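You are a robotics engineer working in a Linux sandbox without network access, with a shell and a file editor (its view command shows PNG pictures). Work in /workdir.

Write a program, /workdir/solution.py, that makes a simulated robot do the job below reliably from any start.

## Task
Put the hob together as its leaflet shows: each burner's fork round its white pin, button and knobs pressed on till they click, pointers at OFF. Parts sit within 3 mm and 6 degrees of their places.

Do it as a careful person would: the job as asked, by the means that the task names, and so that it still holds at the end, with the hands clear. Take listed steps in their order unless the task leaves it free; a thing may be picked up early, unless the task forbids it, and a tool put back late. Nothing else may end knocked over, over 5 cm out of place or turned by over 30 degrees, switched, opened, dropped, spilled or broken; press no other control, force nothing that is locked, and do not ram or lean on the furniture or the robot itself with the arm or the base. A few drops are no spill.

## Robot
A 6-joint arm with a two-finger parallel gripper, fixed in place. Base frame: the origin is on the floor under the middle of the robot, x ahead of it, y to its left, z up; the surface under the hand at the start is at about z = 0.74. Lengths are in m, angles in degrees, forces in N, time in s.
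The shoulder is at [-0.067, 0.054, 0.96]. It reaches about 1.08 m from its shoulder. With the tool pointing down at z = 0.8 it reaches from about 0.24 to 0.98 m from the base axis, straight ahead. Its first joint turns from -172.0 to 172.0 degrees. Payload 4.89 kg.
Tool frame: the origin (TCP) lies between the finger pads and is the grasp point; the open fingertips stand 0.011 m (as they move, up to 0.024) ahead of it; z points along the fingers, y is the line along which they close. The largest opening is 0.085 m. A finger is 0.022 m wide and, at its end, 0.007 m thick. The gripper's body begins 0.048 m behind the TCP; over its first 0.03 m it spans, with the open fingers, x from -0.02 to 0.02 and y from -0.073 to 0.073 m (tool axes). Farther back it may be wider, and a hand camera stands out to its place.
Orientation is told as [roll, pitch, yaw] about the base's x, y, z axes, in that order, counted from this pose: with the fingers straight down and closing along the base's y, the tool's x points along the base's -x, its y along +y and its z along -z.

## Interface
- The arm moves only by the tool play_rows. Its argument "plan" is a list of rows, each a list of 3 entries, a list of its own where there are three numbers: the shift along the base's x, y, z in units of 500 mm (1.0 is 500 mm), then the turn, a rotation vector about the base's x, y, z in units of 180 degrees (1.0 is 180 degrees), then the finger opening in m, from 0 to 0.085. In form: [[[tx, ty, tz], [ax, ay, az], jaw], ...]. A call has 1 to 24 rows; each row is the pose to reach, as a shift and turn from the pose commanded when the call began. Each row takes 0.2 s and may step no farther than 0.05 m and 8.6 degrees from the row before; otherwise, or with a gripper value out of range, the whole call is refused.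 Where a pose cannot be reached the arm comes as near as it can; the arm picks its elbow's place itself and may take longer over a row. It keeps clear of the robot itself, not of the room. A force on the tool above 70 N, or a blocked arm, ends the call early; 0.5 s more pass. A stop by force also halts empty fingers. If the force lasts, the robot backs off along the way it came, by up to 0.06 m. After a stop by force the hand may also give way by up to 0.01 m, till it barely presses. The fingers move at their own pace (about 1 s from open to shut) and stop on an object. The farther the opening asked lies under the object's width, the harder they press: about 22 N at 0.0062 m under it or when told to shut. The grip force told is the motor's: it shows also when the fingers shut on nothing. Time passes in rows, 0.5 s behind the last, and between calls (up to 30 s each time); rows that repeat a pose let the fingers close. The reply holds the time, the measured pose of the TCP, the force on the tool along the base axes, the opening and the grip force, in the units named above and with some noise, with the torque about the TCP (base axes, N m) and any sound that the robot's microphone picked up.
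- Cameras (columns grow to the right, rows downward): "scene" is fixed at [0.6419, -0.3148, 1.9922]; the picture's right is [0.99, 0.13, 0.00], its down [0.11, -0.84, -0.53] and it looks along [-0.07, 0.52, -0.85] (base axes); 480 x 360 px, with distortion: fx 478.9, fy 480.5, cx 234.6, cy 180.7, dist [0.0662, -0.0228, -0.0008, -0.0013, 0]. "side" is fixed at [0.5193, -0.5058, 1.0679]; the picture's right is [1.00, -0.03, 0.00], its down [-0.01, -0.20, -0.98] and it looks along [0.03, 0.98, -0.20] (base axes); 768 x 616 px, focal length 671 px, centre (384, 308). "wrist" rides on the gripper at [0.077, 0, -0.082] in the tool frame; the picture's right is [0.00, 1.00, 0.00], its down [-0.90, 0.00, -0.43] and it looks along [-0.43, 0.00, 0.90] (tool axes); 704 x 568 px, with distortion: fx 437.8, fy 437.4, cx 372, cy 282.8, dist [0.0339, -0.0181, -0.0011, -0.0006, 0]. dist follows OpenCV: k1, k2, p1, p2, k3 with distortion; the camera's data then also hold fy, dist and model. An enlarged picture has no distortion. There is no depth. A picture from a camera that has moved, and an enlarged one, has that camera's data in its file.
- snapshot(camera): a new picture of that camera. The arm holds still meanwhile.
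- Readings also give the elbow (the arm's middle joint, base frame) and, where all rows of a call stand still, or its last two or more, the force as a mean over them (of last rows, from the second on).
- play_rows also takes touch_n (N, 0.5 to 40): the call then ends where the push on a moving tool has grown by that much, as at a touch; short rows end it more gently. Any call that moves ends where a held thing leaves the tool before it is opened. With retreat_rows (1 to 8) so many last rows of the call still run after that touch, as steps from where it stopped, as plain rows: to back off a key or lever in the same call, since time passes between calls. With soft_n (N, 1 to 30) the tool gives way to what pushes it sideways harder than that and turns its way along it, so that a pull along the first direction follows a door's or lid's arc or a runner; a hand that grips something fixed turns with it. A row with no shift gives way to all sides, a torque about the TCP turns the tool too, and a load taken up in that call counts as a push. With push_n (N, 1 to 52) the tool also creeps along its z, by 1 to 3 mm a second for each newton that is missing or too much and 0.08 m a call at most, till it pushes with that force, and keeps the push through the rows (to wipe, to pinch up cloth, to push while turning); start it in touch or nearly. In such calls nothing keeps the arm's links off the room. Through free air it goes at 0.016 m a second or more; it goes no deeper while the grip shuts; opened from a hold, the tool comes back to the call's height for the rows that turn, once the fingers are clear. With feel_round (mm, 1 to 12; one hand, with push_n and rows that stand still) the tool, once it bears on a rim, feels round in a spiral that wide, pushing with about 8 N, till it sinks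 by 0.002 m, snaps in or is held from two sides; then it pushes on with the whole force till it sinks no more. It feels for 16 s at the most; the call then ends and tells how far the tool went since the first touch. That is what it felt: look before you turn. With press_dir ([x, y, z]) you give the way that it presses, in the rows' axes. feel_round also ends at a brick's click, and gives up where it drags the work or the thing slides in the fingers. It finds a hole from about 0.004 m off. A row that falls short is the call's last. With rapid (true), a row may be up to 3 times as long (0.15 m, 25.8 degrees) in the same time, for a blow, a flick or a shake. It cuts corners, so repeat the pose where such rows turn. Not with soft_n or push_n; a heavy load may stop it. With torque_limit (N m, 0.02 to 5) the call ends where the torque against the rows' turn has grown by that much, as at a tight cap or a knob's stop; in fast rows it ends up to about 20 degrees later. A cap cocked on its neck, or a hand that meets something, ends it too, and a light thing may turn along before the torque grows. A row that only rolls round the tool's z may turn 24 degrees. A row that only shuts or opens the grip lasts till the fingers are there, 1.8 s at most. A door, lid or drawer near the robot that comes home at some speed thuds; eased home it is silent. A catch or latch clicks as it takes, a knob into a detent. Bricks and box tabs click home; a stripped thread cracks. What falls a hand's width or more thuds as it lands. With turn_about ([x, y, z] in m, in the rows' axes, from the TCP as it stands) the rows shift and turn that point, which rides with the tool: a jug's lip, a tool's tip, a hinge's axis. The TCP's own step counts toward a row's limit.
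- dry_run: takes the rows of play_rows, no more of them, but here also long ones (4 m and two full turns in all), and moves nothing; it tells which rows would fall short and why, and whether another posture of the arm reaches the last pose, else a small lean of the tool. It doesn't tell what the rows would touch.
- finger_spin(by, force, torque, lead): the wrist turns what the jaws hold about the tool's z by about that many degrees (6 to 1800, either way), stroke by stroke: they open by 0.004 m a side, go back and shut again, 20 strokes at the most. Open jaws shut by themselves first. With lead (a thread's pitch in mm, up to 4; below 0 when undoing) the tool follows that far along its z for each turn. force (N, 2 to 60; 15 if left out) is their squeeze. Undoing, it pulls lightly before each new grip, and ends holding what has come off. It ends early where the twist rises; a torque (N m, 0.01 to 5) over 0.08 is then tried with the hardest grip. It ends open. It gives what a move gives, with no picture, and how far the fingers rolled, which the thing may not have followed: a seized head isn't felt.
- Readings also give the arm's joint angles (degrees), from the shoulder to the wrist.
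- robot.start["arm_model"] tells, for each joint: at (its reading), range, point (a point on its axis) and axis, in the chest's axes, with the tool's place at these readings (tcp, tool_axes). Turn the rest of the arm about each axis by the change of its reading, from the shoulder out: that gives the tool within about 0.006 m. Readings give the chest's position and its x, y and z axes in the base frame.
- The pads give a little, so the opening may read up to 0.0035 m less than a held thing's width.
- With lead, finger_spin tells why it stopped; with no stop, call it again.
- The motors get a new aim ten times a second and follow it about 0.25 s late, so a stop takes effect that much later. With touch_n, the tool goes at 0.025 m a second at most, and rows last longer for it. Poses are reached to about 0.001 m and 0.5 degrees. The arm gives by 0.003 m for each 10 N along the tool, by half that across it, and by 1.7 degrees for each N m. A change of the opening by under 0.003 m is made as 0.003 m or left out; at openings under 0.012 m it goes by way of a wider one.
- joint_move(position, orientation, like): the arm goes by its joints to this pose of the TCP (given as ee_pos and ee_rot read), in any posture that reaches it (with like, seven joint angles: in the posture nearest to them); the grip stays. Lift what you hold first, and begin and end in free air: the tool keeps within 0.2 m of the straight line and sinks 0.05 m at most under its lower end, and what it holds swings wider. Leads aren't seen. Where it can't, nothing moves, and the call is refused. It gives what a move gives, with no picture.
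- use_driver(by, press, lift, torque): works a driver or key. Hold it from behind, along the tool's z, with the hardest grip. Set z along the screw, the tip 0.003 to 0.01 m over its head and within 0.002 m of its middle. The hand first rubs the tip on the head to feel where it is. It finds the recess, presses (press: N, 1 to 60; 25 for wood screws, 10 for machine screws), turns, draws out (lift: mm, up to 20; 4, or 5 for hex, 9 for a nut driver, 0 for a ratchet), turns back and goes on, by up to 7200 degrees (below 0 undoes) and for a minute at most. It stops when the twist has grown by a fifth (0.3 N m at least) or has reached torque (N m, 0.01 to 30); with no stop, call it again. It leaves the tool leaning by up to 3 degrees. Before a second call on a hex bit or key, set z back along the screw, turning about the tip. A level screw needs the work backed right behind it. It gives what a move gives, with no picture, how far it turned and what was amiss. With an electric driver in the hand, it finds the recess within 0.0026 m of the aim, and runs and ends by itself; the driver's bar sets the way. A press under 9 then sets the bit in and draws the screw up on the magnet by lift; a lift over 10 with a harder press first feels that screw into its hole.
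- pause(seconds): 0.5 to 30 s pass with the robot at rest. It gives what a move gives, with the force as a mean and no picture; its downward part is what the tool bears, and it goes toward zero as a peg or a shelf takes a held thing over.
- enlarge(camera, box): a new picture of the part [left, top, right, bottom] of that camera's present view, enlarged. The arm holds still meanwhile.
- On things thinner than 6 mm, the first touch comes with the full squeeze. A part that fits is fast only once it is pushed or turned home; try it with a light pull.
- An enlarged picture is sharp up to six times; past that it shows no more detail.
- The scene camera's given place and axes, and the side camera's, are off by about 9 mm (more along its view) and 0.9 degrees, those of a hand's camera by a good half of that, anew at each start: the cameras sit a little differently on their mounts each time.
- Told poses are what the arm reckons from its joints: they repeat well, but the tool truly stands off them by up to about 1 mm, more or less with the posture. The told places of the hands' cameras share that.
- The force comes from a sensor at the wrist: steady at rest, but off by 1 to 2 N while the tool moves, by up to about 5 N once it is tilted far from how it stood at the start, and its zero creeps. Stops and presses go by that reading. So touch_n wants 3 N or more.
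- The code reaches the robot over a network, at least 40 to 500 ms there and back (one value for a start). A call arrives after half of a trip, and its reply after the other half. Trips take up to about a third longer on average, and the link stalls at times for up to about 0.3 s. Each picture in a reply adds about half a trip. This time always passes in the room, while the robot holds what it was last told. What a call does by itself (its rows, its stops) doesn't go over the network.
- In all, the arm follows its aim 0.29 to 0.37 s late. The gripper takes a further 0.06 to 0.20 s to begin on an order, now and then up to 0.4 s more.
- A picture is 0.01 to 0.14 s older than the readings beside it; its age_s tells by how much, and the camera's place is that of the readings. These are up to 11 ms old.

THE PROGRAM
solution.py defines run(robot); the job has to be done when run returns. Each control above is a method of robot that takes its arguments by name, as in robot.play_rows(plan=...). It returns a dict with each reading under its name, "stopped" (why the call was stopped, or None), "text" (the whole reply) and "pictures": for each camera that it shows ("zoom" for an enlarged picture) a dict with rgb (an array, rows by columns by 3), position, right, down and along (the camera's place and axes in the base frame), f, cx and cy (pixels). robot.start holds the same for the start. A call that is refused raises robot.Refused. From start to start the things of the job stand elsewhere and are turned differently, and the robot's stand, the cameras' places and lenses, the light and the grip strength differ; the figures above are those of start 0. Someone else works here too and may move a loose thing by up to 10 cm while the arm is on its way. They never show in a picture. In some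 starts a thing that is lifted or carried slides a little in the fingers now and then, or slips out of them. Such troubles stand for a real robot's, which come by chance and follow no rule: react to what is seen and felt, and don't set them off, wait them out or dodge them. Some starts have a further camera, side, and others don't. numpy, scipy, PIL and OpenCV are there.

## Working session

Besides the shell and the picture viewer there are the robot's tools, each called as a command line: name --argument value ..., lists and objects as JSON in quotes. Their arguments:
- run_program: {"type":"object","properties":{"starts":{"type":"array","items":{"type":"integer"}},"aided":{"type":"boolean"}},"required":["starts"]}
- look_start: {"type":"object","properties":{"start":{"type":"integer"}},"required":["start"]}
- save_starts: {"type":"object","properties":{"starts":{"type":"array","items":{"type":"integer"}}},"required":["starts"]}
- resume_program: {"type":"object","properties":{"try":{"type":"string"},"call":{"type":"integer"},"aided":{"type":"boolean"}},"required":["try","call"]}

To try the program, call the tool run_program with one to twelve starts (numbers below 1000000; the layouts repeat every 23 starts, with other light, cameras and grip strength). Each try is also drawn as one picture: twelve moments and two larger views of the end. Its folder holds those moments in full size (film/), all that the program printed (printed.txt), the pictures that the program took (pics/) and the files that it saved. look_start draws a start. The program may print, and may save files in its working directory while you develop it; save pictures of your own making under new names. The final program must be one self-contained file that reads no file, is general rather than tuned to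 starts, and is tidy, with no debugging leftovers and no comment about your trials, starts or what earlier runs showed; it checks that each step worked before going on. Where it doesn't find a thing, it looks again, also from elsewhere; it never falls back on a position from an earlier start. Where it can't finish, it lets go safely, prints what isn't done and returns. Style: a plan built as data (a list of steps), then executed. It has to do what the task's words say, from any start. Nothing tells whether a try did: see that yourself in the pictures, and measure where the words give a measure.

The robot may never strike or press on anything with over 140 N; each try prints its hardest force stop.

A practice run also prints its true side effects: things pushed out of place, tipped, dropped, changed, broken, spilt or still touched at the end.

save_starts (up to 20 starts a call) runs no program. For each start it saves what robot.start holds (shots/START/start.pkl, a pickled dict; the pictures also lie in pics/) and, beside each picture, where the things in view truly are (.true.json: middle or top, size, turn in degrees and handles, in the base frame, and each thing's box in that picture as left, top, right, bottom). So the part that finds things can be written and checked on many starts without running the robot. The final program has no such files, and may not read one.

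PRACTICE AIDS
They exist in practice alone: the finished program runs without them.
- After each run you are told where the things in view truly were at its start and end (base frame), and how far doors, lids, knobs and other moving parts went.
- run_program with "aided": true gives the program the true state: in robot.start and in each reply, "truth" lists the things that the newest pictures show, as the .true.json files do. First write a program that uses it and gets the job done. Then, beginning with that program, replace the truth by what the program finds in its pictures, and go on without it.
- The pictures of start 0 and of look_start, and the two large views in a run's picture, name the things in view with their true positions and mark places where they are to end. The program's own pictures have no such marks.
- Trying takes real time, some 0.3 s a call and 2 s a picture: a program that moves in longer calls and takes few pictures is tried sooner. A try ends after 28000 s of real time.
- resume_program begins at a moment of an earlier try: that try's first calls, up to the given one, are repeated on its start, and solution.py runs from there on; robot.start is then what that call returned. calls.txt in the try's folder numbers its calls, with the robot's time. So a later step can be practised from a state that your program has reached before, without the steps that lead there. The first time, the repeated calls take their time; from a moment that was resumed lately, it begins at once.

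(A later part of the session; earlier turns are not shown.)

View /tmp/a.png

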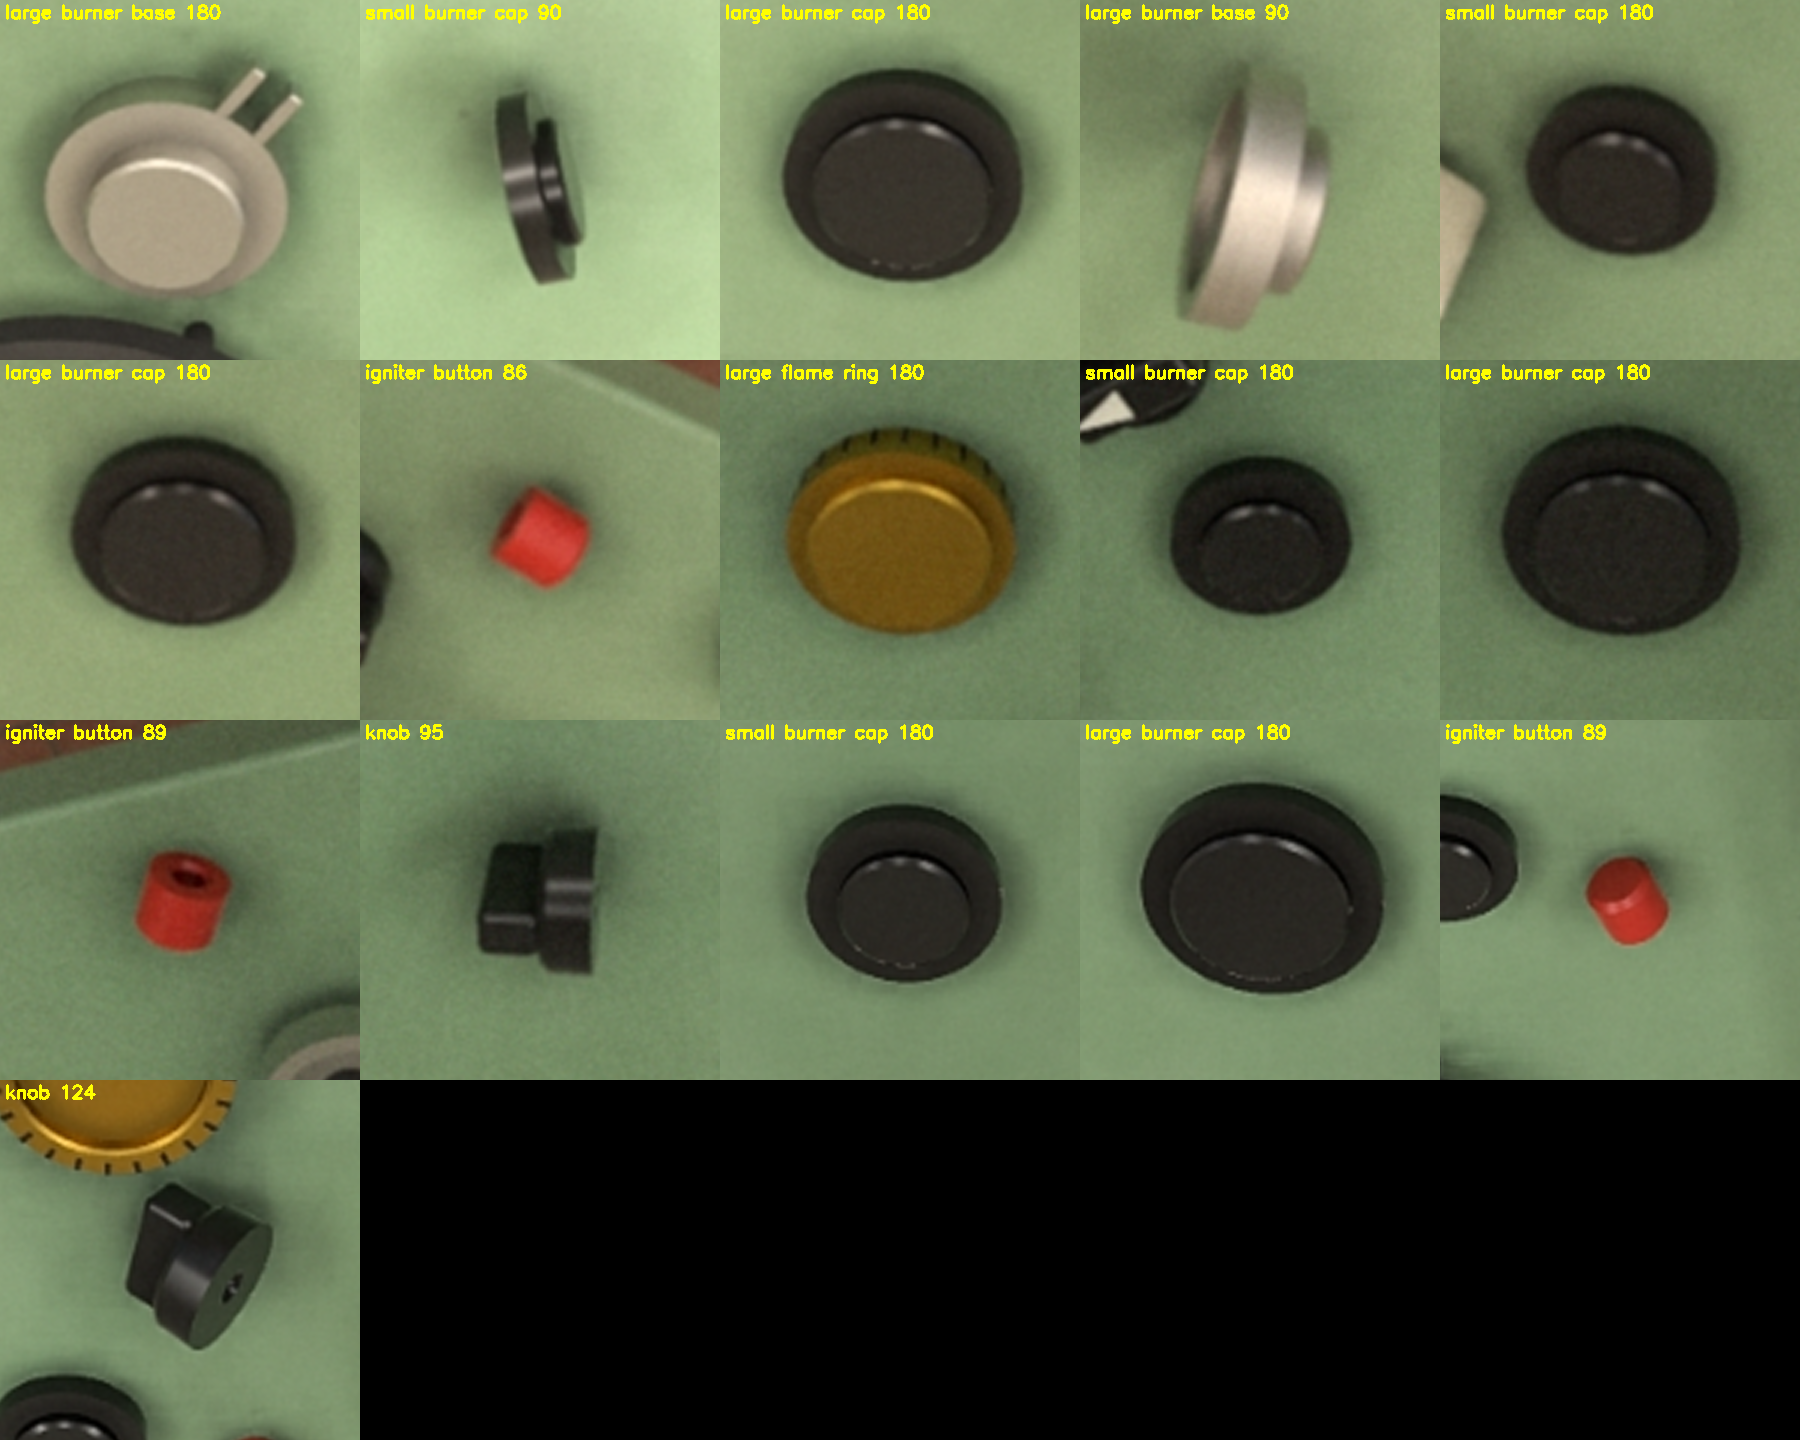

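```bash
cd /workdir; ls; ls dev; cat dev/build.sh; wc -l dev/*.py; cat dev/p1_geom.py dev/p2_models.py
```

```text
__pycache__
dev
dev_v1
dev_v2
pics
runs
shots
solution.py
start0
all.py
ba2.py
ba_hob.py
base.py
build.sh
col.py
dev_tail.py
e1.py
e2.py
e3.py
e4.py
hobfit.py
kin.py
mont.py
p1_geom.py
p2_models.py
p3_vision.py
p4_find.py
p5_arm.py
p6_scene.py
p7_job.py
rp.py
shapefit.py
sol.py
t.py
t_off.py
tum.py
vis0.py
x3.npy
x_dry.py
x_tumble.py
x_under.py
#!/bin/bash
cd /workdir
cat dev/p1_geom.py dev/p2_models.py dev/p3_vision.py dev/p4_find.py dev/p5_arm.py dev/p6_scene.py dev/p7_job.py > dev/all.py
if [ "$1" = final ]; then grep -v '# DEV$' dev/all.py > solution.py; else cat dev/all.py dev/dev_tail.py > solution.py; fi
cat dev/all.py dev/dev_tail.py > dev/sol.py
python3 -m py_compile solution.py
  1619 dev/all.py
    81 dev/ba2.py
    39 dev/ba_hob.py
    37 dev/base.py
    15 dev/col.py
    44 dev/dev_tail.py
    15 dev/e1.py
    19 dev/e2.py
    23 dev/e3.py
    34 dev/e4.py
    39 dev/hobfit.py
    23 dev/kin.py
     8 dev/mont.py
   101 dev/p1_geom.py
   198 dev/p2_models.py
   202 dev/p3_vision.py
   190 dev/p4_find.py
   221 dev/p5_arm.py
   130 dev/p6_scene.py
   577 dev/p7_job.py
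    50 dev/rp.py
    82 dev/shapefit.py
  1663 dev/sol.py
     5 dev/t.py
    25 dev/t_off.py
    12 dev/tum.py
    44 dev/vis0.py
    16 dev/x_dry.py
    42 dev/x_tumble.py
    29 dev/x_under.py
  5583 total
"""Assemble the tabletop hob as its leaflet shows.

Order: burner bases, flame rings, caps, igniter button, knobs, pan supports.
Every pose is measured by fitting a shape model to the edges in the wrist
camera's pictures; that camera is calibrated on the hob at the start.
Lengths are in metres, angles in degrees unless a rotation vector is meant.
"""
import copy
import re
from dataclasses import dataclass
from functools import lru_cache
from itertools import islice

import cv2
import numpy as np
from scipy.optimize import least_squares
from scipy.spatial.transform import Rotation

MM = 0.001
UP = np.array([0.0, 0.0, 1.0])


# ---------------------------------------------------------------- geometry

def frame(position=(0, 0, 0), rotation=np.eye(3)):
    pose = np.eye(4)
    pose[:3, :3], pose[:3, 3] = rotation, position
    return pose


def turn(axis, degrees):
    return Rotation.from_euler(axis, degrees, degrees=True).as_matrix()


def upright(position, yaw=0.0):
    return frame(position, turn("z", yaw))


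def spun(yaw):
    return upright((0, 0, 0), yaw)


def twist(six):
    return frame(six[:3], cv2.Rodrigues(np.asarray(six[3:], float))[0])


def apply(pose, points):
    return np.asarray(points, float) @ pose[:3, :3].T + pose[:3, 3]


def raised(pose, height):
    return frame(UP * height) @ pose


def inverse(pose):
    return np.linalg.inv(pose)


def wrap(angle, period=360.0):
    return (angle + period / 2) % period - period / 2


def heading(vector):
    return float(np.degrees(np.arctan2(vector[1], vector[0])))


def direction(angle):
    return turn("z", angle)[:, 0]


def lean(pose):
    return float(np.degrees(np.arccos(np.clip(pose[2, 2], -1, 1))))


def flat_distance(a, b):
    return float(np.hypot(*(a[:2, 3] - b[:2, 3])))


def circle(radius, z, centre=(0, 0), count=48):
    a = np.arange(count) * 2 * np.pi / count
    return np.c_[centre[0] + radius * np.cos(a), centre[1] + radius * np.sin(a), np.full(count, z)]


def lathe(profile, centre=(0, 0), count=48):
    return np.vstack([circle(r, z, centre, count) for r, z in profile])


def box(xs, ys, zs):
    return np.array([(x, y, z) for x in xs for y in ys for z in zs], float)


def line_marks(corners, per_side=1):
    """Points and tangents along a closed outline that runs anticlockwise."""
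    corners = np.asarray(corners, float)
    sides = np.roll(corners, -1, axis=0) - corners
    shares = (np.arange(per_side) + 1.0) / (per_side + 1) if per_side > 1 else [0.0]
    points = np.vstack([corners + s * sides for s in shares])
    if per_side == 1:
        sides = sides + np.roll(sides, 1, axis=0)
    return points, np.tile(sides, (len(shares), 1))


# ------------------------------------------------- shapes (written in mm)

# Colour steps met when an edge is crossed outwards, as weights of red, green and blue.
DARK_INSIDE = (0, 1, 0)
LIGHT_INSIDE = (0, -1, 0)
RED_INSIDE = (-0.6, 1, 0)
BRASS_INSIDE = (-0.5, 0, 1)
ANY_CHANGE = (0, 0, 0)


class Shape:
    """Convex solids, whose joint outline is looked for, and marks drawn on them."""

    def __init__(self, solids, step=None, marks=(), spacing=1.5):
        self.solids = [s * MM for s in solids]
        self.outlined = step is not None
        self.step = step
        self.marks = [(points * MM, tangents * MM, kind) for (points, tangents), kind in marks]
        self.spacing = spacing * MM


class Grip:
    """A way to hold a part: the width between the fingers, the fingertips' lowest height, the height
    and radius at which they bear, and the hand's possible yaws."""

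    def __init__(self, width, lowest, bearing, yaws, radius=0.0, most_tilt=21, drawback=0.0):
        self.width, self.lowest, self.bearing, self.radius = width * MM, lowest * MM, bearing * MM, radius * MM
        self.yaws, self.most_tilt, self.drawback = yaws, most_tilt, drawback


@dataclass(eq=False)
class Kind:
    """A kind of part. Its origin is the middle of its underside; x is its fork, pointer or arm."""
    name: str
    radius: float
    height: float
    shape: Shape
    colour: str
    patch: tuple            # height, then the rings that show the colour and those that don't
    grips: list
    hub: Shape = None       # the round portion alone
    near: Shape = None      # with the details that show only from close by
    period: float = 0.0     # the turn after which it looks the same; 0 if round
    probes: tuple = None    # points that tell its turn: inside, beside, colour weights

    def __post_init__(self):
        self.radius, self.height = self.radius * MM, self.height * MM
        self.hub, self.near = self.hub or self.shape, self.near or self.shape
        self.centre = UP * self.height / 2
        self.points = np.vstack(self.shape.solids)


def burner_base(name, r):
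    body = [lathe([(r, 9), (r, 21.5)]), lathe([(r - 10.3, 0), (r - 10.3, 9)], count=24)]
    rims = [(line_marks(circle(r, 21.5, count=64)), ANY_CHANGE), (line_marks(circle(8, 16.7, count=32)), DARK_INSIDE)]
    prongs = []
    for a, b in ((3.85, 7), (-7, -3.85)):
        points, tangents = line_marks([(r + 5, a, 16.5), (r + 13.7, a, 16.5), (r + 13.7, b, 16.5), (r + 5, b, 16.5)], 5)
        keep = points[:, 0] > r + 5.1
        prongs.append(((points[keep], tangents[keep]), ANY_CHANGE))
    fork = box(np.arange(r - 2, r + 15, 4), (-7, 7), (9, 16.5))
    along = (r + 7, r + 9, r + 11, r + 13)
    probes = box(along, (-5.4, 5.4), (16.5,)), box(along, (-10.5, 0, 10.5), (16.5,)), (1, -0.6, 0)
    grip = Grip(2 * r, 11, 16.5, [a + b for a in (0, 180) for b in range(-36, 37, 12)])
    return Kind(name, r, 21.5, Shape(body + [fork], None, rims + prongs), "dark", (17, [(0, 7)], [(10, 16)]), [grip],
                hub=Shape(body, None, rims), period=360, probes=probes)


def flame_ring(name, r):
    body = [lathe([(r, 4.75), (r, 16)])]
    return Kind(name, r, 16, Shape(body, BRASS_INSIDE), "brass", (12, [(0, r - 2)], [(r + 3, r + 7)]),
                [Grip(2 * r, 6.3, 11, [0])],
                near=Shape(body, BRASS_INSIDE, [(line_marks(circle(r, 16, count=72)), ANY_CHANGE)], spacing=2.0))


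def burner_cap(name, r):
    body = [lathe([(r, 4), (r, 11.4), (0.7 * r, 12.5), (0.3 * r, 13.3)])]
    return Kind(name, r, 13.5, Shape(body, DARK_INSIDE), "dark", (9, [(r - 12, r - 1)], [(r + 3, r + 8)]),
                [Grip(2 * r, 3, 7.7, [0])],
                near=Shape(body, ANY_CHANGE, [(line_marks(circle(r, 11.4, count=96)), DARK_INSIDE)], spacing=2.5))


def igniter_button():
    shape = Shape([lathe([(10, 0), (10, 15), (8, 17)], count=32)], RED_INSIDE, spacing=1.0)
    return Kind("igniter button", 10, 17, shape, "red", (9, [(0, 9)], [(15, 20)]), [Grip(20, 4, 9.5, [0])])


def hob_knob():
    disc = lathe([(17.55, 0), (17.55, 10.4), (16, 12)])
    bar = np.vstack([box((-15.5 + a, 15.5 - a), (-5.9 + b, 5.9 - b), (12, 27.4 - c))
                     for a, b, c in ((0, 1.5, 1.5), (1.5, 0, 1.5), (1.5, 1.5, 0), (0.65, 0.65, 0.65))])
    pointer = line_marks([(14, 0, 27.4), (0.9, 3.8, 27.4), (0.9, -3.8, 27.4)], 8)
    probes = box((3, 5, 7, 9), (-1, 1), (27.4,)), box((-9, -5, -2), (-2, 2), (27.4,)), (0, 1, 0)
    grips = [Grip(12.7, 13, 20, [0, 180]), Grip(35, 3, 7, range(0, 360, 30), most_tilt=14, drawback=3)]
    return Kind("knob", 17.5, 27.4, Shape([disc, bar], DARK_INSIDE, [(pointer, LIGHT_INSIDE)]), "dark",
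                (8, [(0, 16)], [(23, 29)]), grips, hub=Shape([disc], DARK_INSIDE), period=360, probes=probes)


def pan_support():
    count = 36
    rims = lathe([(66, 9.7), (66, 19.7), (74.2, 9.7), (74.2, 19.7)], count=count).reshape(4, count, 3)
    ring = [np.vstack([rims[:, k], rims[:, (k + 1) % count]]) for k in range(count)]
    arm = [box((26.3, 74.2), (-2.7, 2.7), (44.3, 52.3)), box((65.8, 74.2), (-2.7, 2.7), (19.7, 52.3)),
           lathe([(3.2, 0), (4.2, 1), (4.2, 9.7)], (70, 0), 12)]
    quarters = [turn("z", 90 * k).T for k in range(4)]
    along = np.arange(30, 62, 4)
    probes = (np.vstack([box(along, (0,), (48,)) @ q for q in quarters]),
              np.vstack([box(along, (-12, 12), (48,)) @ q for q in quarters]), (0, -1, 0))
    shape = Shape(ring + [solid @ q for q in quarters for solid in arm], DARK_INSIDE, spacing=3.5)
    return Kind("pan support", 74.2, 52.3, shape, "dark", (15, [(67, 73)], [(54, 60), (81, 86)]),
                [Grip(5.6, 34, 48.3, [0, 180], radius=41, most_tilt=42)],
                hub=Shape(ring, DARK_INSIDE, spacing=3.5), period=90, probes=probes)


SMALL_BASE, LARGE_BASE = burner_base("small burner base", 23), burner_base("large burner base", 29)
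SMALL_RING, LARGE_RING = flame_ring("small flame ring", 22), flame_ring("large flame ring", 28)
SMALL_CAP, LARGE_CAP = burner_cap("small burner cap", 23), burner_cap("large burner cap", 29)
BUTTON, KNOB, SUPPORT = igniter_button(), hob_knob(), pan_support()
KINDS = (SMALL_BASE, LARGE_BASE, SMALL_RING, LARGE_RING, SMALL_CAP, LARGE_CAP, BUTTON, KNOB, SUPPORT)

# The hob's origin is on its top, midway between the burners; y points to the pins and to OFF.
TABLE_Z = 0.74
HOB_HEIGHT = 0.055
HOB_X, HOB_Y = (-180, 180), (-155, 85)
SMALL, LARGE, CONTROLS = -88, 88, -123
DISCS = ((SMALL, 49), (LARGE, 55))
SOCKETS = [(x + a, b) for x in (SMALL, LARGE) for a in (-49.5, 49.5) for b in (-49.5, 49.5)]
POSTS = ([((SMALL, 0), 25, 11.5), ((LARGE, 0), 31, 11.5), ((SMALL, 32), 2.5, 31), ((LARGE, 38), 2.5, 31),
          ((SMALL, CONTROLS), 3, 10), ((0, CONTROLS), 4, 9), ((LARGE, CONTROLS), 3, 10)]
         + [(at, 9.5, 4.6) for at in SOCKETS])
HOB = Shape([lathe([(9.5, 0), (9.05, 4.55)], at, 24) for at in SOCKETS], DARK_INSIDE,
            [(line_marks(circle(r, 0, (x, 0), 72)), DARK_INSIDE) for x, r in DISCS], spacing=3.0)
HOB_BODY = box(HOB_X, HOB_Y, (-HOB_HEIGHT / MM, 0)) * MM

FULLY_OPEN = 0.085


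def fingertip(opening):
    """How far the fingertips stand ahead of the TCP; they swing on a link."""
    return np.sqrt(0.057 ** 2 - (opening / 2 - 0.006) ** 2) - 0.0329


def gripper_solids(opening, margin=0.0):
    """Pads, fingers, knuckles and body, in the tool frame."""
    tip, inner, m = fingertip(opening) / MM + margin, opening / 2 / MM, margin
    solids = [box((-20, 20), (-40, 40), (-48, -90))]
    for side in (1, -1):
        pad = box((-11 - m, 11 + m), (inner - m, inner + 7.5 + m), (tip, tip - 38))
        finger = box((-8 - m, 8 + m), (inner, inner + 12.5 + m), (tip - 6, tip - 42))
        knuckle = np.vstack([box((-15 - m, 15 + m), (inner - m, inner + 14), (tip - 37,)),
                             box((-15 - m, 15 + m), (inner + 31 + m,), (tip - 43,)),
                             box((-20, 20), (6, 64 + inner / 4), (-70,))])
        solids += [solid * (1, side, 1) for solid in (pad, finger, knuckle)]
    return [solid * MM for solid in solids]


@lru_cache(maxsize=None)
def gripper_points(opening):
    """Points all over the gripper, its camera and its mount, for clearance checks."""
    camera = np.array([(x, y, z) for x, z in ((92, -74), (62, -87), (99, -97), (73, -112)) for y in (-16, 16)])
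    solids = gripper_solids(opening) + [camera * MM, box((-56,), (-18, 18), (-72, -114)) * MM]
    shares = np.linspace(0, 1, 5)[:, None, None]
    points = [lathe([(39, z) for z in (-95, -125, -155, -185)], count=16) * MM]
    for solid in solids:
        first, second = np.triu_indices(len(solid), 1)
        points.append((solid[first] * shares + solid[second] * (1 - shares)).reshape(-1, 3))
    return np.unique(np.vstack(points).round(4), axis=0)


# -------------------------------------------------------------------- plan

@dataclass(eq=False)
class Step:
    label: str
    kind: Kind
    seat: tuple             # x, y, z (mm) and turn of the part in the hob's frame
    lead_in: float          # mm above the seat at which the part is still free
    pushes: tuple = (5, 12)  # N, tried one after another until the part is home
    clicks: bool = False

    def place(self, hob):
        return hob @ upright(np.array(self.seat[:3]) * MM, self.seat[3])


PLAN = [
    Step("small burner base", SMALL_BASE, (SMALL, 0, 0, 90), 22),
    Step("large burner base", LARGE_BASE, (LARGE, 0, 0, 90), 22),
    Step("small flame ring", SMALL_RING, (SMALL, 0, 17, 0), 5),
    Step("large flame ring", LARGE_RING, (LARGE, 0, 17, 0), 5),
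    Step("small burner cap", SMALL_CAP, (SMALL, 0, 28.6, 0), 5),
    Step("large burner cap", LARGE_CAP, (LARGE, 0, 28.6, 0), 5),
    Step("igniter button", BUTTON, (0, CONTROLS, -0.5, 0), 10, (5, 10, 14), clicks=True),
    Step("left knob", KNOB, (SMALL, CONTROLS, 0, 90), 10, (5, 12, 20, 30), clicks=True),
    Step("right knob", KNOB, (LARGE, CONTROLS, 0, 90), 10, (5, 12, 20, 30), clicks=True),
    Step("pan support of the small burner", SUPPORT, (SMALL, 0, 0, 45), 5),
    Step("pan support of the large burner", SUPPORT, (LARGE, 0, 0, 45), 5),
]
```

```bash
cd /workdir; cat dev/p3_vision.py dev/p4_find.py
```

```text
# ------------------------------------------------------------------ vision

class View:
    """One picture with its camera; `pose` has the columns right, down, along."""

    def __init__(self, picture):
        self.rgb = picture["rgb"].astype(np.float32)
        self.focal = np.array([picture["f"], picture.get("fy", picture["f"])], float)
        self.centre = np.array([picture["cx"], picture["cy"]], float)
        self.dist = np.array(picture.get("dist", np.zeros(5)), float)
        axes = np.array([picture["right"], picture["down"], picture["along"]], float).T
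        self.told = frame(picture["position"], Rotation.from_matrix(axes).as_matrix())
        self.pose = self.told
        self.joints = None
        self.hand = None
        self.hidden = np.zeros(self.rgb.shape[:2], np.uint8)

    def project(self, points):
        q = (np.asarray(points) - self.pose[:3, 3]) @ self.pose[:3, :3]
        depth = np.maximum(q[..., 2], 0.005)
        x, y = q[..., 0] / depth, q[..., 1] / depth
        k1, k2, p1, p2, k3 = self.dist
        r = np.minimum(x * x + y * y, 1.6)
        gain = 1 + r * (k1 + r * (k2 + r * k3))
        bent = np.stack([x * gain + 2 * p1 * x * y + p2 * (r + 2 * x * x),
                         y * gain + 2 * p2 * x * y + p1 * (r + 2 * y * y)], -1)
        return bent * self.focal + self.centre

    def ground(self, pixel, z):
        """The point at height z that a pixel shows."""
        matrix = np.array([[self.focal[0], 0, self.centre[0]], [0, self.focal[1], self.centre[1]], [0, 0, 1]])
        flat = cv2.undistortPoints(np.array(pixel, float).reshape(1, 1, 2), matrix, self.dist).ravel()
        ray = self.pose[:3, :3] @ np.r_[flat, 1]
        return self.pose[:3, 3] + ray * (z - self.pose[2, 3]) / min(ray[2], -0.02)

    def scale(self, point):
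        """Pixels per metre at a point."""
        return self.focal[0] / max((point - self.pose[:3, 3]) @ self.pose[:3, 2], 0.02)

    def shows(self, pixels, margin=3):
        rows, cols = self.hidden.shape
        inside = ((pixels >= margin) & (pixels < np.array([cols, rows]) - 1 - margin)).all(-1)
        return inside & (lookup(self.hidden, pixels) == 0)

    def silhouette(self, solids, pose=np.eye(4)):
        mask = np.zeros(self.hidden.shape, np.uint8)
        for solid in solids:
            fill_hull(mask, self.project(apply(pose, solid)))
        return mask

    def sample(self, pixels, image=None):
        pixels = np.asarray(pixels, np.float32)
        grid = pixels if pixels.ndim == 3 else pixels[None]
        values = cv2.remap(self.rgb if image is None else image, grid[..., 0], grid[..., 1],
                           cv2.INTER_LINEAR, borderMode=cv2.BORDER_REPLICATE)
        return values if pixels.ndim == 3 else values[0]


def lookup(mask, pixels):
    at = np.rint(np.clip(pixels, 0, np.array(mask.shape[::-1]) - 1)).astype(int)
    return mask[at[..., 1], at[..., 0]]


def fill_hull(mask, pixels):
    fixed = np.rint(np.clip(pixels, -4000, 4000) * 16).astype(np.int32)
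    cv2.fillConvexPoly(mask, cv2.convexHull(fixed), 1, cv2.LINE_8, 4)


def outline(view, solids, pose, spacing):
    """Model points on the outline of a union of convex solids, with outward normals."""
    mask = view.silhouette(solids, pose)
    points, normals = [], []
    for solid in solids:
        pixels = view.project(apply(pose, solid))
        hull = cv2.convexHull(np.clip(pixels, -4000, 4000).astype(np.float32), returnPoints=False).ravel()
        following = np.roll(hull, -1)
        sides = pixels[following] - pixels[hull]
        lengths = np.linalg.norm(sides, axis=1) + 1e-9
        ends = np.cumsum(lengths)
        count = int(np.clip(ends[-1] / spacing, 4, 200))
        along = (np.arange(count) + 0.5) * ends[-1] / count
        side = np.minimum(np.searchsorted(ends, along), len(hull) - 1)
        share = (1 - (ends[side] - along) / lengths[side])[:, None]
        points.append(solid[hull[side]] * (1 - share) + solid[following[side]] * share)
        normals.append(np.c_[sides[side, 1], -sides[side, 0]] / lengths[side, None])
    points, normals = np.vstack(points), np.vstack(normals)
    pixels = view.project(apply(pose, points))
    free = (lookup(mask, pixels + 2.0 * normals) == 0) & (lookup(mask, pixels + 4.0 * normals) == 0)
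    return points[free], normals[free]


def model_edges(view, shape, pose):
    """Visible model points, their outward normals and the colour step expected across them."""
    groups = []
    if shape.outlined:
        spacing = max(2.0, shape.spacing * view.scale(pose[:3, 3]))
        groups.append((*outline(view, shape.solids, pose, spacing), shape.step))
    for points, tangents, step in shape.marks:
        along = view.project(apply(pose, points + 0.01 * tangents)) - view.project(apply(pose, points))
        along /= np.linalg.norm(along, axis=1)[:, None] + 1e-12
        groups.append((points, np.c_[-along[:, 1], along[:, 0]], step))
    points = np.vstack([g[0] for g in groups])
    normals = np.vstack([g[1] for g in groups])
    steps = np.vstack([np.tile(g[2], (len(g[0]), 1)) for g in groups])
    seen = view.shows(view.project(apply(pose, points)))
    return points[seen], normals[seen], steps[seen], float(seen.mean()) if len(seen) else 0.0


def find_edges(view, pixels, normals, steps, reach):
    """The strongest colour step within `reach` pixels along each normal, and its strength.

    A step of all zeros stands for a change of colour of any kind."""
    offsets = np.arange(-np.ceil(reach) - 1.5, np.ceil(reach) + 1.6, 0.5)
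    across = np.c_[-normals[:, 1], normals[:, 0]]
    line = pixels[:, None] + offsets[None, :, None] * normals[:, None]
    profile = sum(view.sample(line + k * across[:, None]) for k in (-1, 0, 1)) / 3
    change = profile[:, 4:] - profile[:, :-4]
    offsets = offsets[2:-2]
    strength = np.where(steps.any(1)[:, None], np.einsum("nkc,nc->nk", change, steps),
                        np.linalg.norm(change, axis=2) / 1.5)
    peak = (strength[:, 1:-1] >= strength[:, :-2]) & (strength[:, 1:-1] >= strength[:, 2:])
    merit = peak * np.maximum(strength[:, 1:-1], 0) * np.exp(-0.7 * (offsets[1:-1] / reach) ** 2)
    best, row = merit.argmax(1) + 1, np.arange(len(pixels))
    a, b, c = strength[row, best - 1], strength[row, best], strength[row, best + 1]
    offset = offsets[best] + 0.25 * np.clip((a - c) / np.minimum(a - 2 * b + c, -1e-6), -1, 1)
    return pixels + offset[:, None] * normals, np.where(merit.max(1) > 0, b, 0.0)


MIN_EDGE = 5.0


class Match:
    """A shape's edges in one picture, each paired with the picture's edge within `reach` mm of it."""

    def __init__(self, view, shape, pose, reach):
        points, normals, steps, self.seen = model_edges(view, shape, pose)
        scale = view.scale(pose[:3, 3]) * MM
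        reach = max(reach * scale, 1.5)
        found, strength = np.zeros((0, 2)), np.zeros(0)
        if len(points):
            found, strength = find_edges(view, view.project(apply(pose, points)), normals, steps, reach)
        good = strength > MIN_EDGE
        self.view, self.sought = view, len(points)
        self.points, self.normals, self.found = points[good], normals[good], found[good]
        self.trust = np.clip(strength[good] / np.median(strength[good]), 0.1, 1.0) if good.any() else np.zeros(0)
        self.noise, self.tolerance = max(0.35, reach / 4), max(0.8, 0.35 * scale)

    def misses(self, pose):
        """Pixels between the model's edges and the picture's."""
        return ((self.view.project(apply(pose, self.points)) - self.found) * self.normals).sum(1)

    def keep_agreeing(self, pose):
        agree = np.abs(self.misses(pose)) < self.tolerance
        self.points, self.normals, self.found = self.points[agree], self.normals[agree], self.found[agree]
        return int(agree.sum())


@dataclass
class Fit:
    pose: np.ndarray
    score: float = 0.0      # the share of the visible edges that agree with the pictures
    seen: float = 0.0       # the share of the edges that are visible
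    matches: list = None


def fit_shape(views, shape, guess, slack, reaches, about=None):
    """Refine a pose from the edges in pictures.

    `slack` holds the spread allowed (mm, degrees) along and about the axes of `about`, by default
    the shape's own; `reaches` are the search distances in mm, from coarse to fine."""
    spread = np.r_[np.array(slack[:3]) * MM, np.radians(slack[3:])]
    about = guess if about is None else about
    rest = inverse(about) @ guess

    def misses(y):
        moved = about @ twist(y * spread) @ rest
        return np.concatenate([match.misses(moved) for match in matches])

    x, pose = np.zeros(6), guess
    for reach in (*reaches, reaches[-1]):
        matches = [Match(view, shape, pose, reach) for view in views]
        seen = float(np.mean([match.seen for match in matches]))
        trust = np.concatenate([match.trust for match in matches])
        if len(trust) < 10:
            return Fit(pose, 0.0, seen)
        noise = np.concatenate([np.full(len(match.trust), match.noise) for match in matches])
        miss = misses(x)
        slopes = np.stack([(misses(x + 1e-3 * e) - miss) / 1e-3 for e in np.eye(6)], 1)
        for _ in range(5):
            weight = trust / noise ** 2 / (1 + (miss / noise) ** 2) ** 1.5 / 3
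            normal = slopes.T @ (slopes * weight[:, None]) + np.eye(6)
            x = x - np.linalg.solve(normal, slopes.T @ (weight * miss) + x)
            miss = misses(x)
        pose = about @ twist(x * spread) @ rest
    score = sum(match.keep_agreeing(pose) for match in matches) / sum(match.sought for match in matches)
    return Fit(pose, score, seen, matches)


def best_fit(fits):
    return max(fits, key=lambda fit: fit.score)


def top_view(view, centre, half, pitch, image=None):
    """The picture laid flat on the level of `centre`; also where it is valid, and each cell's place."""
    steps = np.arange(-half, half + pitch / 2, pitch)
    x, y = np.meshgrid(steps, steps)
    places = np.stack([x, y, 0 * x], -1) + centre
    pixels = view.project(places)
    ahead = (places - view.pose[:3, 3]) @ view.pose[:3, 2] > 0.03
    return view.sample(pixels, image), view.shows(pixels) & ahead, places


def hob_template(yaw, pitch):
    """Brightness of the hob's top and of the table round it, centred on the hob's origin."""
    steps = np.arange(-0.21, 0.21 + pitch / 2, pitch) / MM
    x, y = np.moveaxis(np.stack(np.meshgrid(steps, steps), -1) @ turn("z", yaw)[:2, :2], -1, 0)
    shade = np.where((abs(x) < HOB_X[1]) & (y > HOB_Y[0]) & (y < HOB_Y[1]), 1.0, 0.55)
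    for at, r in DISCS:
        shade[np.hypot(x - at, y) < r] = 0.2
    for at in SOCKETS:
        shade[np.hypot(x - at[0], y - at[1]) < 9.5] = 0.2
    return cv2.GaussianBlur(shade.astype(np.float32), (0, 0), 1.0)


def spot_hob(view, centre, half, pitch):
    """The likeliest pose of the hob within `half` of a point, and how well it matches."""
    red = np.ascontiguousarray(view.rgb[..., 0])
    flat, valid, places = top_view(view, np.r_[centre[:2], TABLE_Z + HOB_HEIGHT], half + 0.21, pitch, red)
    if valid.sum() < 100:
        return None, 0.0
    flat[~valid] = np.median(flat[valid])
    flat += np.random.default_rng(0).normal(0, 3, flat.shape).astype(np.float32)

    def match(yaw):
        template = hob_template(yaw, pitch)
        _, score, _, (col, row) = cv2.minMaxLoc(cv2.matchTemplate(flat, template, cv2.TM_CCOEFF_NORMED))
        middle = (len(template) - 1) // 2
        return score, yaw, tuple(places[row + middle, col + middle])

    rough = max(match(yaw) for yaw in range(0, 360, 6))[1]
    score, yaw, at = max(match(rough + d) for d in range(-4, 5))
    return upright(at, yaw), score


def colour_masks(view):
    """Where the picture is dark, brass, red or table, judged against the table's own brightness."""
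    rgb = cv2.GaussianBlur(view.rgb, (0, 0), 0.8) + 2
    r, g, b = np.moveaxis(rgb, -1, 0)
    table = (r < 0.96 * g) & (b < 0.92 * g) & (b > 0.45 * g) & (g > 45)
    if table.mean() > 0.02:
        r, b = r * 0.86 / np.median((r / g)[table]), b * 0.73 / np.median((b / g)[table])
    small = (rgb.shape[1] // 8, rgb.shape[0] // 8)
    light, share = (cv2.GaussianBlur(cv2.resize(a, small, interpolation=cv2.INTER_AREA), (0, 0), 8)
                    for a in (g * table, table.astype(np.float32)))
    usual = np.median(g[table]) if table.mean() > 0.02 else 0.75 * np.percentile(g, 75)
    level = g / cv2.resize((light + 0.02 * usual) / (share + 0.02), rgb.shape[1::-1])
    green = (r < 0.94 * g) & (b > 0.45 * g)
    return {"dark": ((level < 0.62) & ~green & (r < 1.4 * g) & (b > 0.55 * g)) | ((level < 0.24) & (r < 1.8 * g)),
            "brass": (b < 0.52 * g) & (r > 0.95 * g) & (r < 2.1 * g),
            "red": r > 2.1 * g,
            "table": green & (level > 0.24)}


def ring_kernel(rings, pitch, size):
    steps = np.arange(-size, size + 1) * pitch / MM
    radius = np.hypot(*np.meshgrid(steps, steps))
    kernel = sum(((radius >= a) & (radius <= b)).astype(np.float32) for a, b in rings)
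    return kernel / kernel.sum()


def patches(view, masks, kind, level, centre, half, least=0.42):
    """Places on a level where the kind's patch of colour shows, best first."""
    pitch = 2 * MM
    z, inside, outside = kind.patch
    flat, valid, places = top_view(view, np.r_[centre[:2], level + z * MM], half, pitch,
                                   masks[kind.colour].astype(np.float32))
    flat[~valid] = 0.3
    size = int(outside[-1][1] * MM / pitch) + 1
    match = cv2.filter2D(flat, -1, ring_kernel(inside, pitch, size) - ring_kernel(outside, pitch, size))
    peaks = np.argwhere((match >= cv2.dilate(match, np.ones((15, 15), np.uint8))) & (match > least))
    found = []
    for row, col in sorted(peaks, key=lambda at: -match[tuple(at)]):
        at = places[row, col] - UP * z * MM
        if all(np.linalg.norm(at - other) > 0.015 for other in found):
            found.append(at)
    return found[:8]


def find_turn(views, kind, pose):
    """Turn a pose about its own axis to where the fork, pointer or arms show."""
    inside, beside, weights = kind.probes

    def shade(points, yaw):
        places = apply(pose @ spun(yaw), points * MM)
        return np.mean([view.sample(view.project(places)) @ weights for view in views])

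    return pose @ spun(max(np.arange(0, kind.period, 3), key=lambda yaw: shade(inside, yaw) - shade(beside, yaw)))


FLAT = (6, 6, 0.4, 0.2, 0.2, 8)
FREE = (5, 5, 5, 8, 8, 8)


def fit_part(views, kind, guess, slack):
    """Fit a part of unknown turn near a guessed place."""
    fit = fit_shape(views, kind.hub, guess, slack, (5, 3, 1.5))
    if fit.score < 0.25:
        return fit
    start = find_turn(views, kind, fit.pose) if kind.period else fit.pose
    return fit_shape(views, kind.shape, start, slack, (2.5, 1.5, 0.8))


def census(view, level):
    """The parts that lie flat on the table in a picture, as (kind, fit)."""
    masks = colour_masks(view)
    height = view.pose[2, 3] - level
    centre, half = view.ground(view.centre, level), min(1.15 * height + 0.05, 0.6)
    rated = []
    for kind in KINDS:
        for at in patches(view, masks, kind, level, centre, half):
            around = view.project(at + circle(kind.radius + 0.012, kind.height / 2))
            shown = view.shows(around)
            if shown.mean() < 0.4 or lookup(masks["table"], around[shown]).mean() < 0.3:
                continue
            fit = fit_part([view], kind, upright(at), FLAT)
            if fit.score > 0.55 and fit.seen > 0.5:
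                rated.append((fit.score + 0.2 * (kind is LARGE_BASE), kind, fit))
    found = []
    for _, kind, fit in sorted(rated, key=lambda entry: -entry[0]):
        if all(flat_distance(fit.pose, f.pose) > 0.6 * min(kind.radius + k.radius, 0.04) for k, f in found):
            found.append((kind, fit))
    return found


BINS = 8


def edge_maps(view, radius):
    """For each of BINS directions, whether an edge across it lies within `radius` pixels."""
    smooth = cv2.GaussianBlur(view.rgb, (0, 0), 1.0)
    dx, dy = (cv2.Sobel(smooth, cv2.CV_32F, a, 1 - a) for a in (1, 0))
    edges = (cv2.Canny(dx.astype(np.int16), dy.astype(np.int16), 14, 28, L2gradient=True) > 0) & (view.hidden == 0)
    angle = np.degrees(np.arctan2(2 * (dx * dy).sum(2), (dx * dx - dy * dy).sum(2))) / 2
    disc = cv2.getStructuringElement(cv2.MORPH_ELLIPSE, (2 * radius + 1,) * 2)
    return [cv2.dilate((edges & (abs(wrap(angle - k * 180 / BINS, 180)) < 20)).astype(np.uint8), disc)
            for k in range(BINS)]


def attitudes(most_lean, step):
    """Rotations that spread a part's axis evenly over all directions up to a lean."""
    rotations = []
    for tip in np.arange(0, most_lean + 1, step):
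        for way in np.linspace(0, 360, max(1, round(360 * np.sin(np.radians(tip)) / step)), endpoint=False):
            rotations.append(turn("z", way) @ turn("y", tip))
    return rotations


def search(views, kind, middle, half, depth, most_lean):
    """Likely poses of a part, however it lies, whose centre is in a box round `middle`; best first.

    The pictures' edges vote in a grid of space, and the part's edges are slid through that grid."""
    pitch = 2.5 * MM
    size = (2 * np.array([half, half, depth]) / pitch).astype(int) + 1
    rim = int(np.hypot(kind.radius, kind.height / 2) / pitch) + 2
    cells = np.stack(np.meshgrid(*[np.arange(-rim, n + rim, dtype=np.float32) for n in size], indexing="ij"), -1)
    corner = middle - (half, half, depth)
    votes = []
    for view in views:
        pixels = view.project(corner + cells * pitch)
        votes.append([lookup(edges, pixels) for edges in edge_maps(view, round(1.6 * MM * view.scale(middle)))])
    rated = []
    for rotation in attitudes(most_lean, 15 if kind.radius < 0.04 else 8):
        pose = frame(middle - rotation @ kind.centre, rotation)
        total, count = np.zeros(size, np.uint8), 1
        for view, vote in zip(views, votes):
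            points, normals, _, _ = model_edges(view, kind.hub, pose)
            chosen = np.unique(np.linspace(0, len(points) - 1, min(len(points), 60)).astype(int))
            offsets = np.rint((points[chosen] - kind.centre) @ rotation.T / pitch).astype(int) + rim
            bins = np.rint(np.arctan2(normals[chosen, 1], normals[chosen, 0]) / np.pi * BINS).astype(int) % BINS
            for (x, y, z), k in zip(offsets, bins):
                total += vote[k][x:x + size[0], y:y + size[1], z:z + size[2]]
            count += len(chosen)
        for _ in range(3):
            cell = np.array(np.unravel_index(total.argmax(), size))
            rated.append((total.max() / count, frame(corner + cell * pitch - rotation @ kind.centre, rotation)))
            total[tuple(slice(max(0, c - 4), c + 5) for c in cell)] = 0
    poses = []
    for _, pose in sorted(rated, key=lambda entry: -entry[0]):
        if sum(np.linalg.norm(apply(pose, kind.centre) - apply(p, kind.centre)) < 0.008 for p in poses) < 5:
            poses.append(pose)
    return poses[:24]
```

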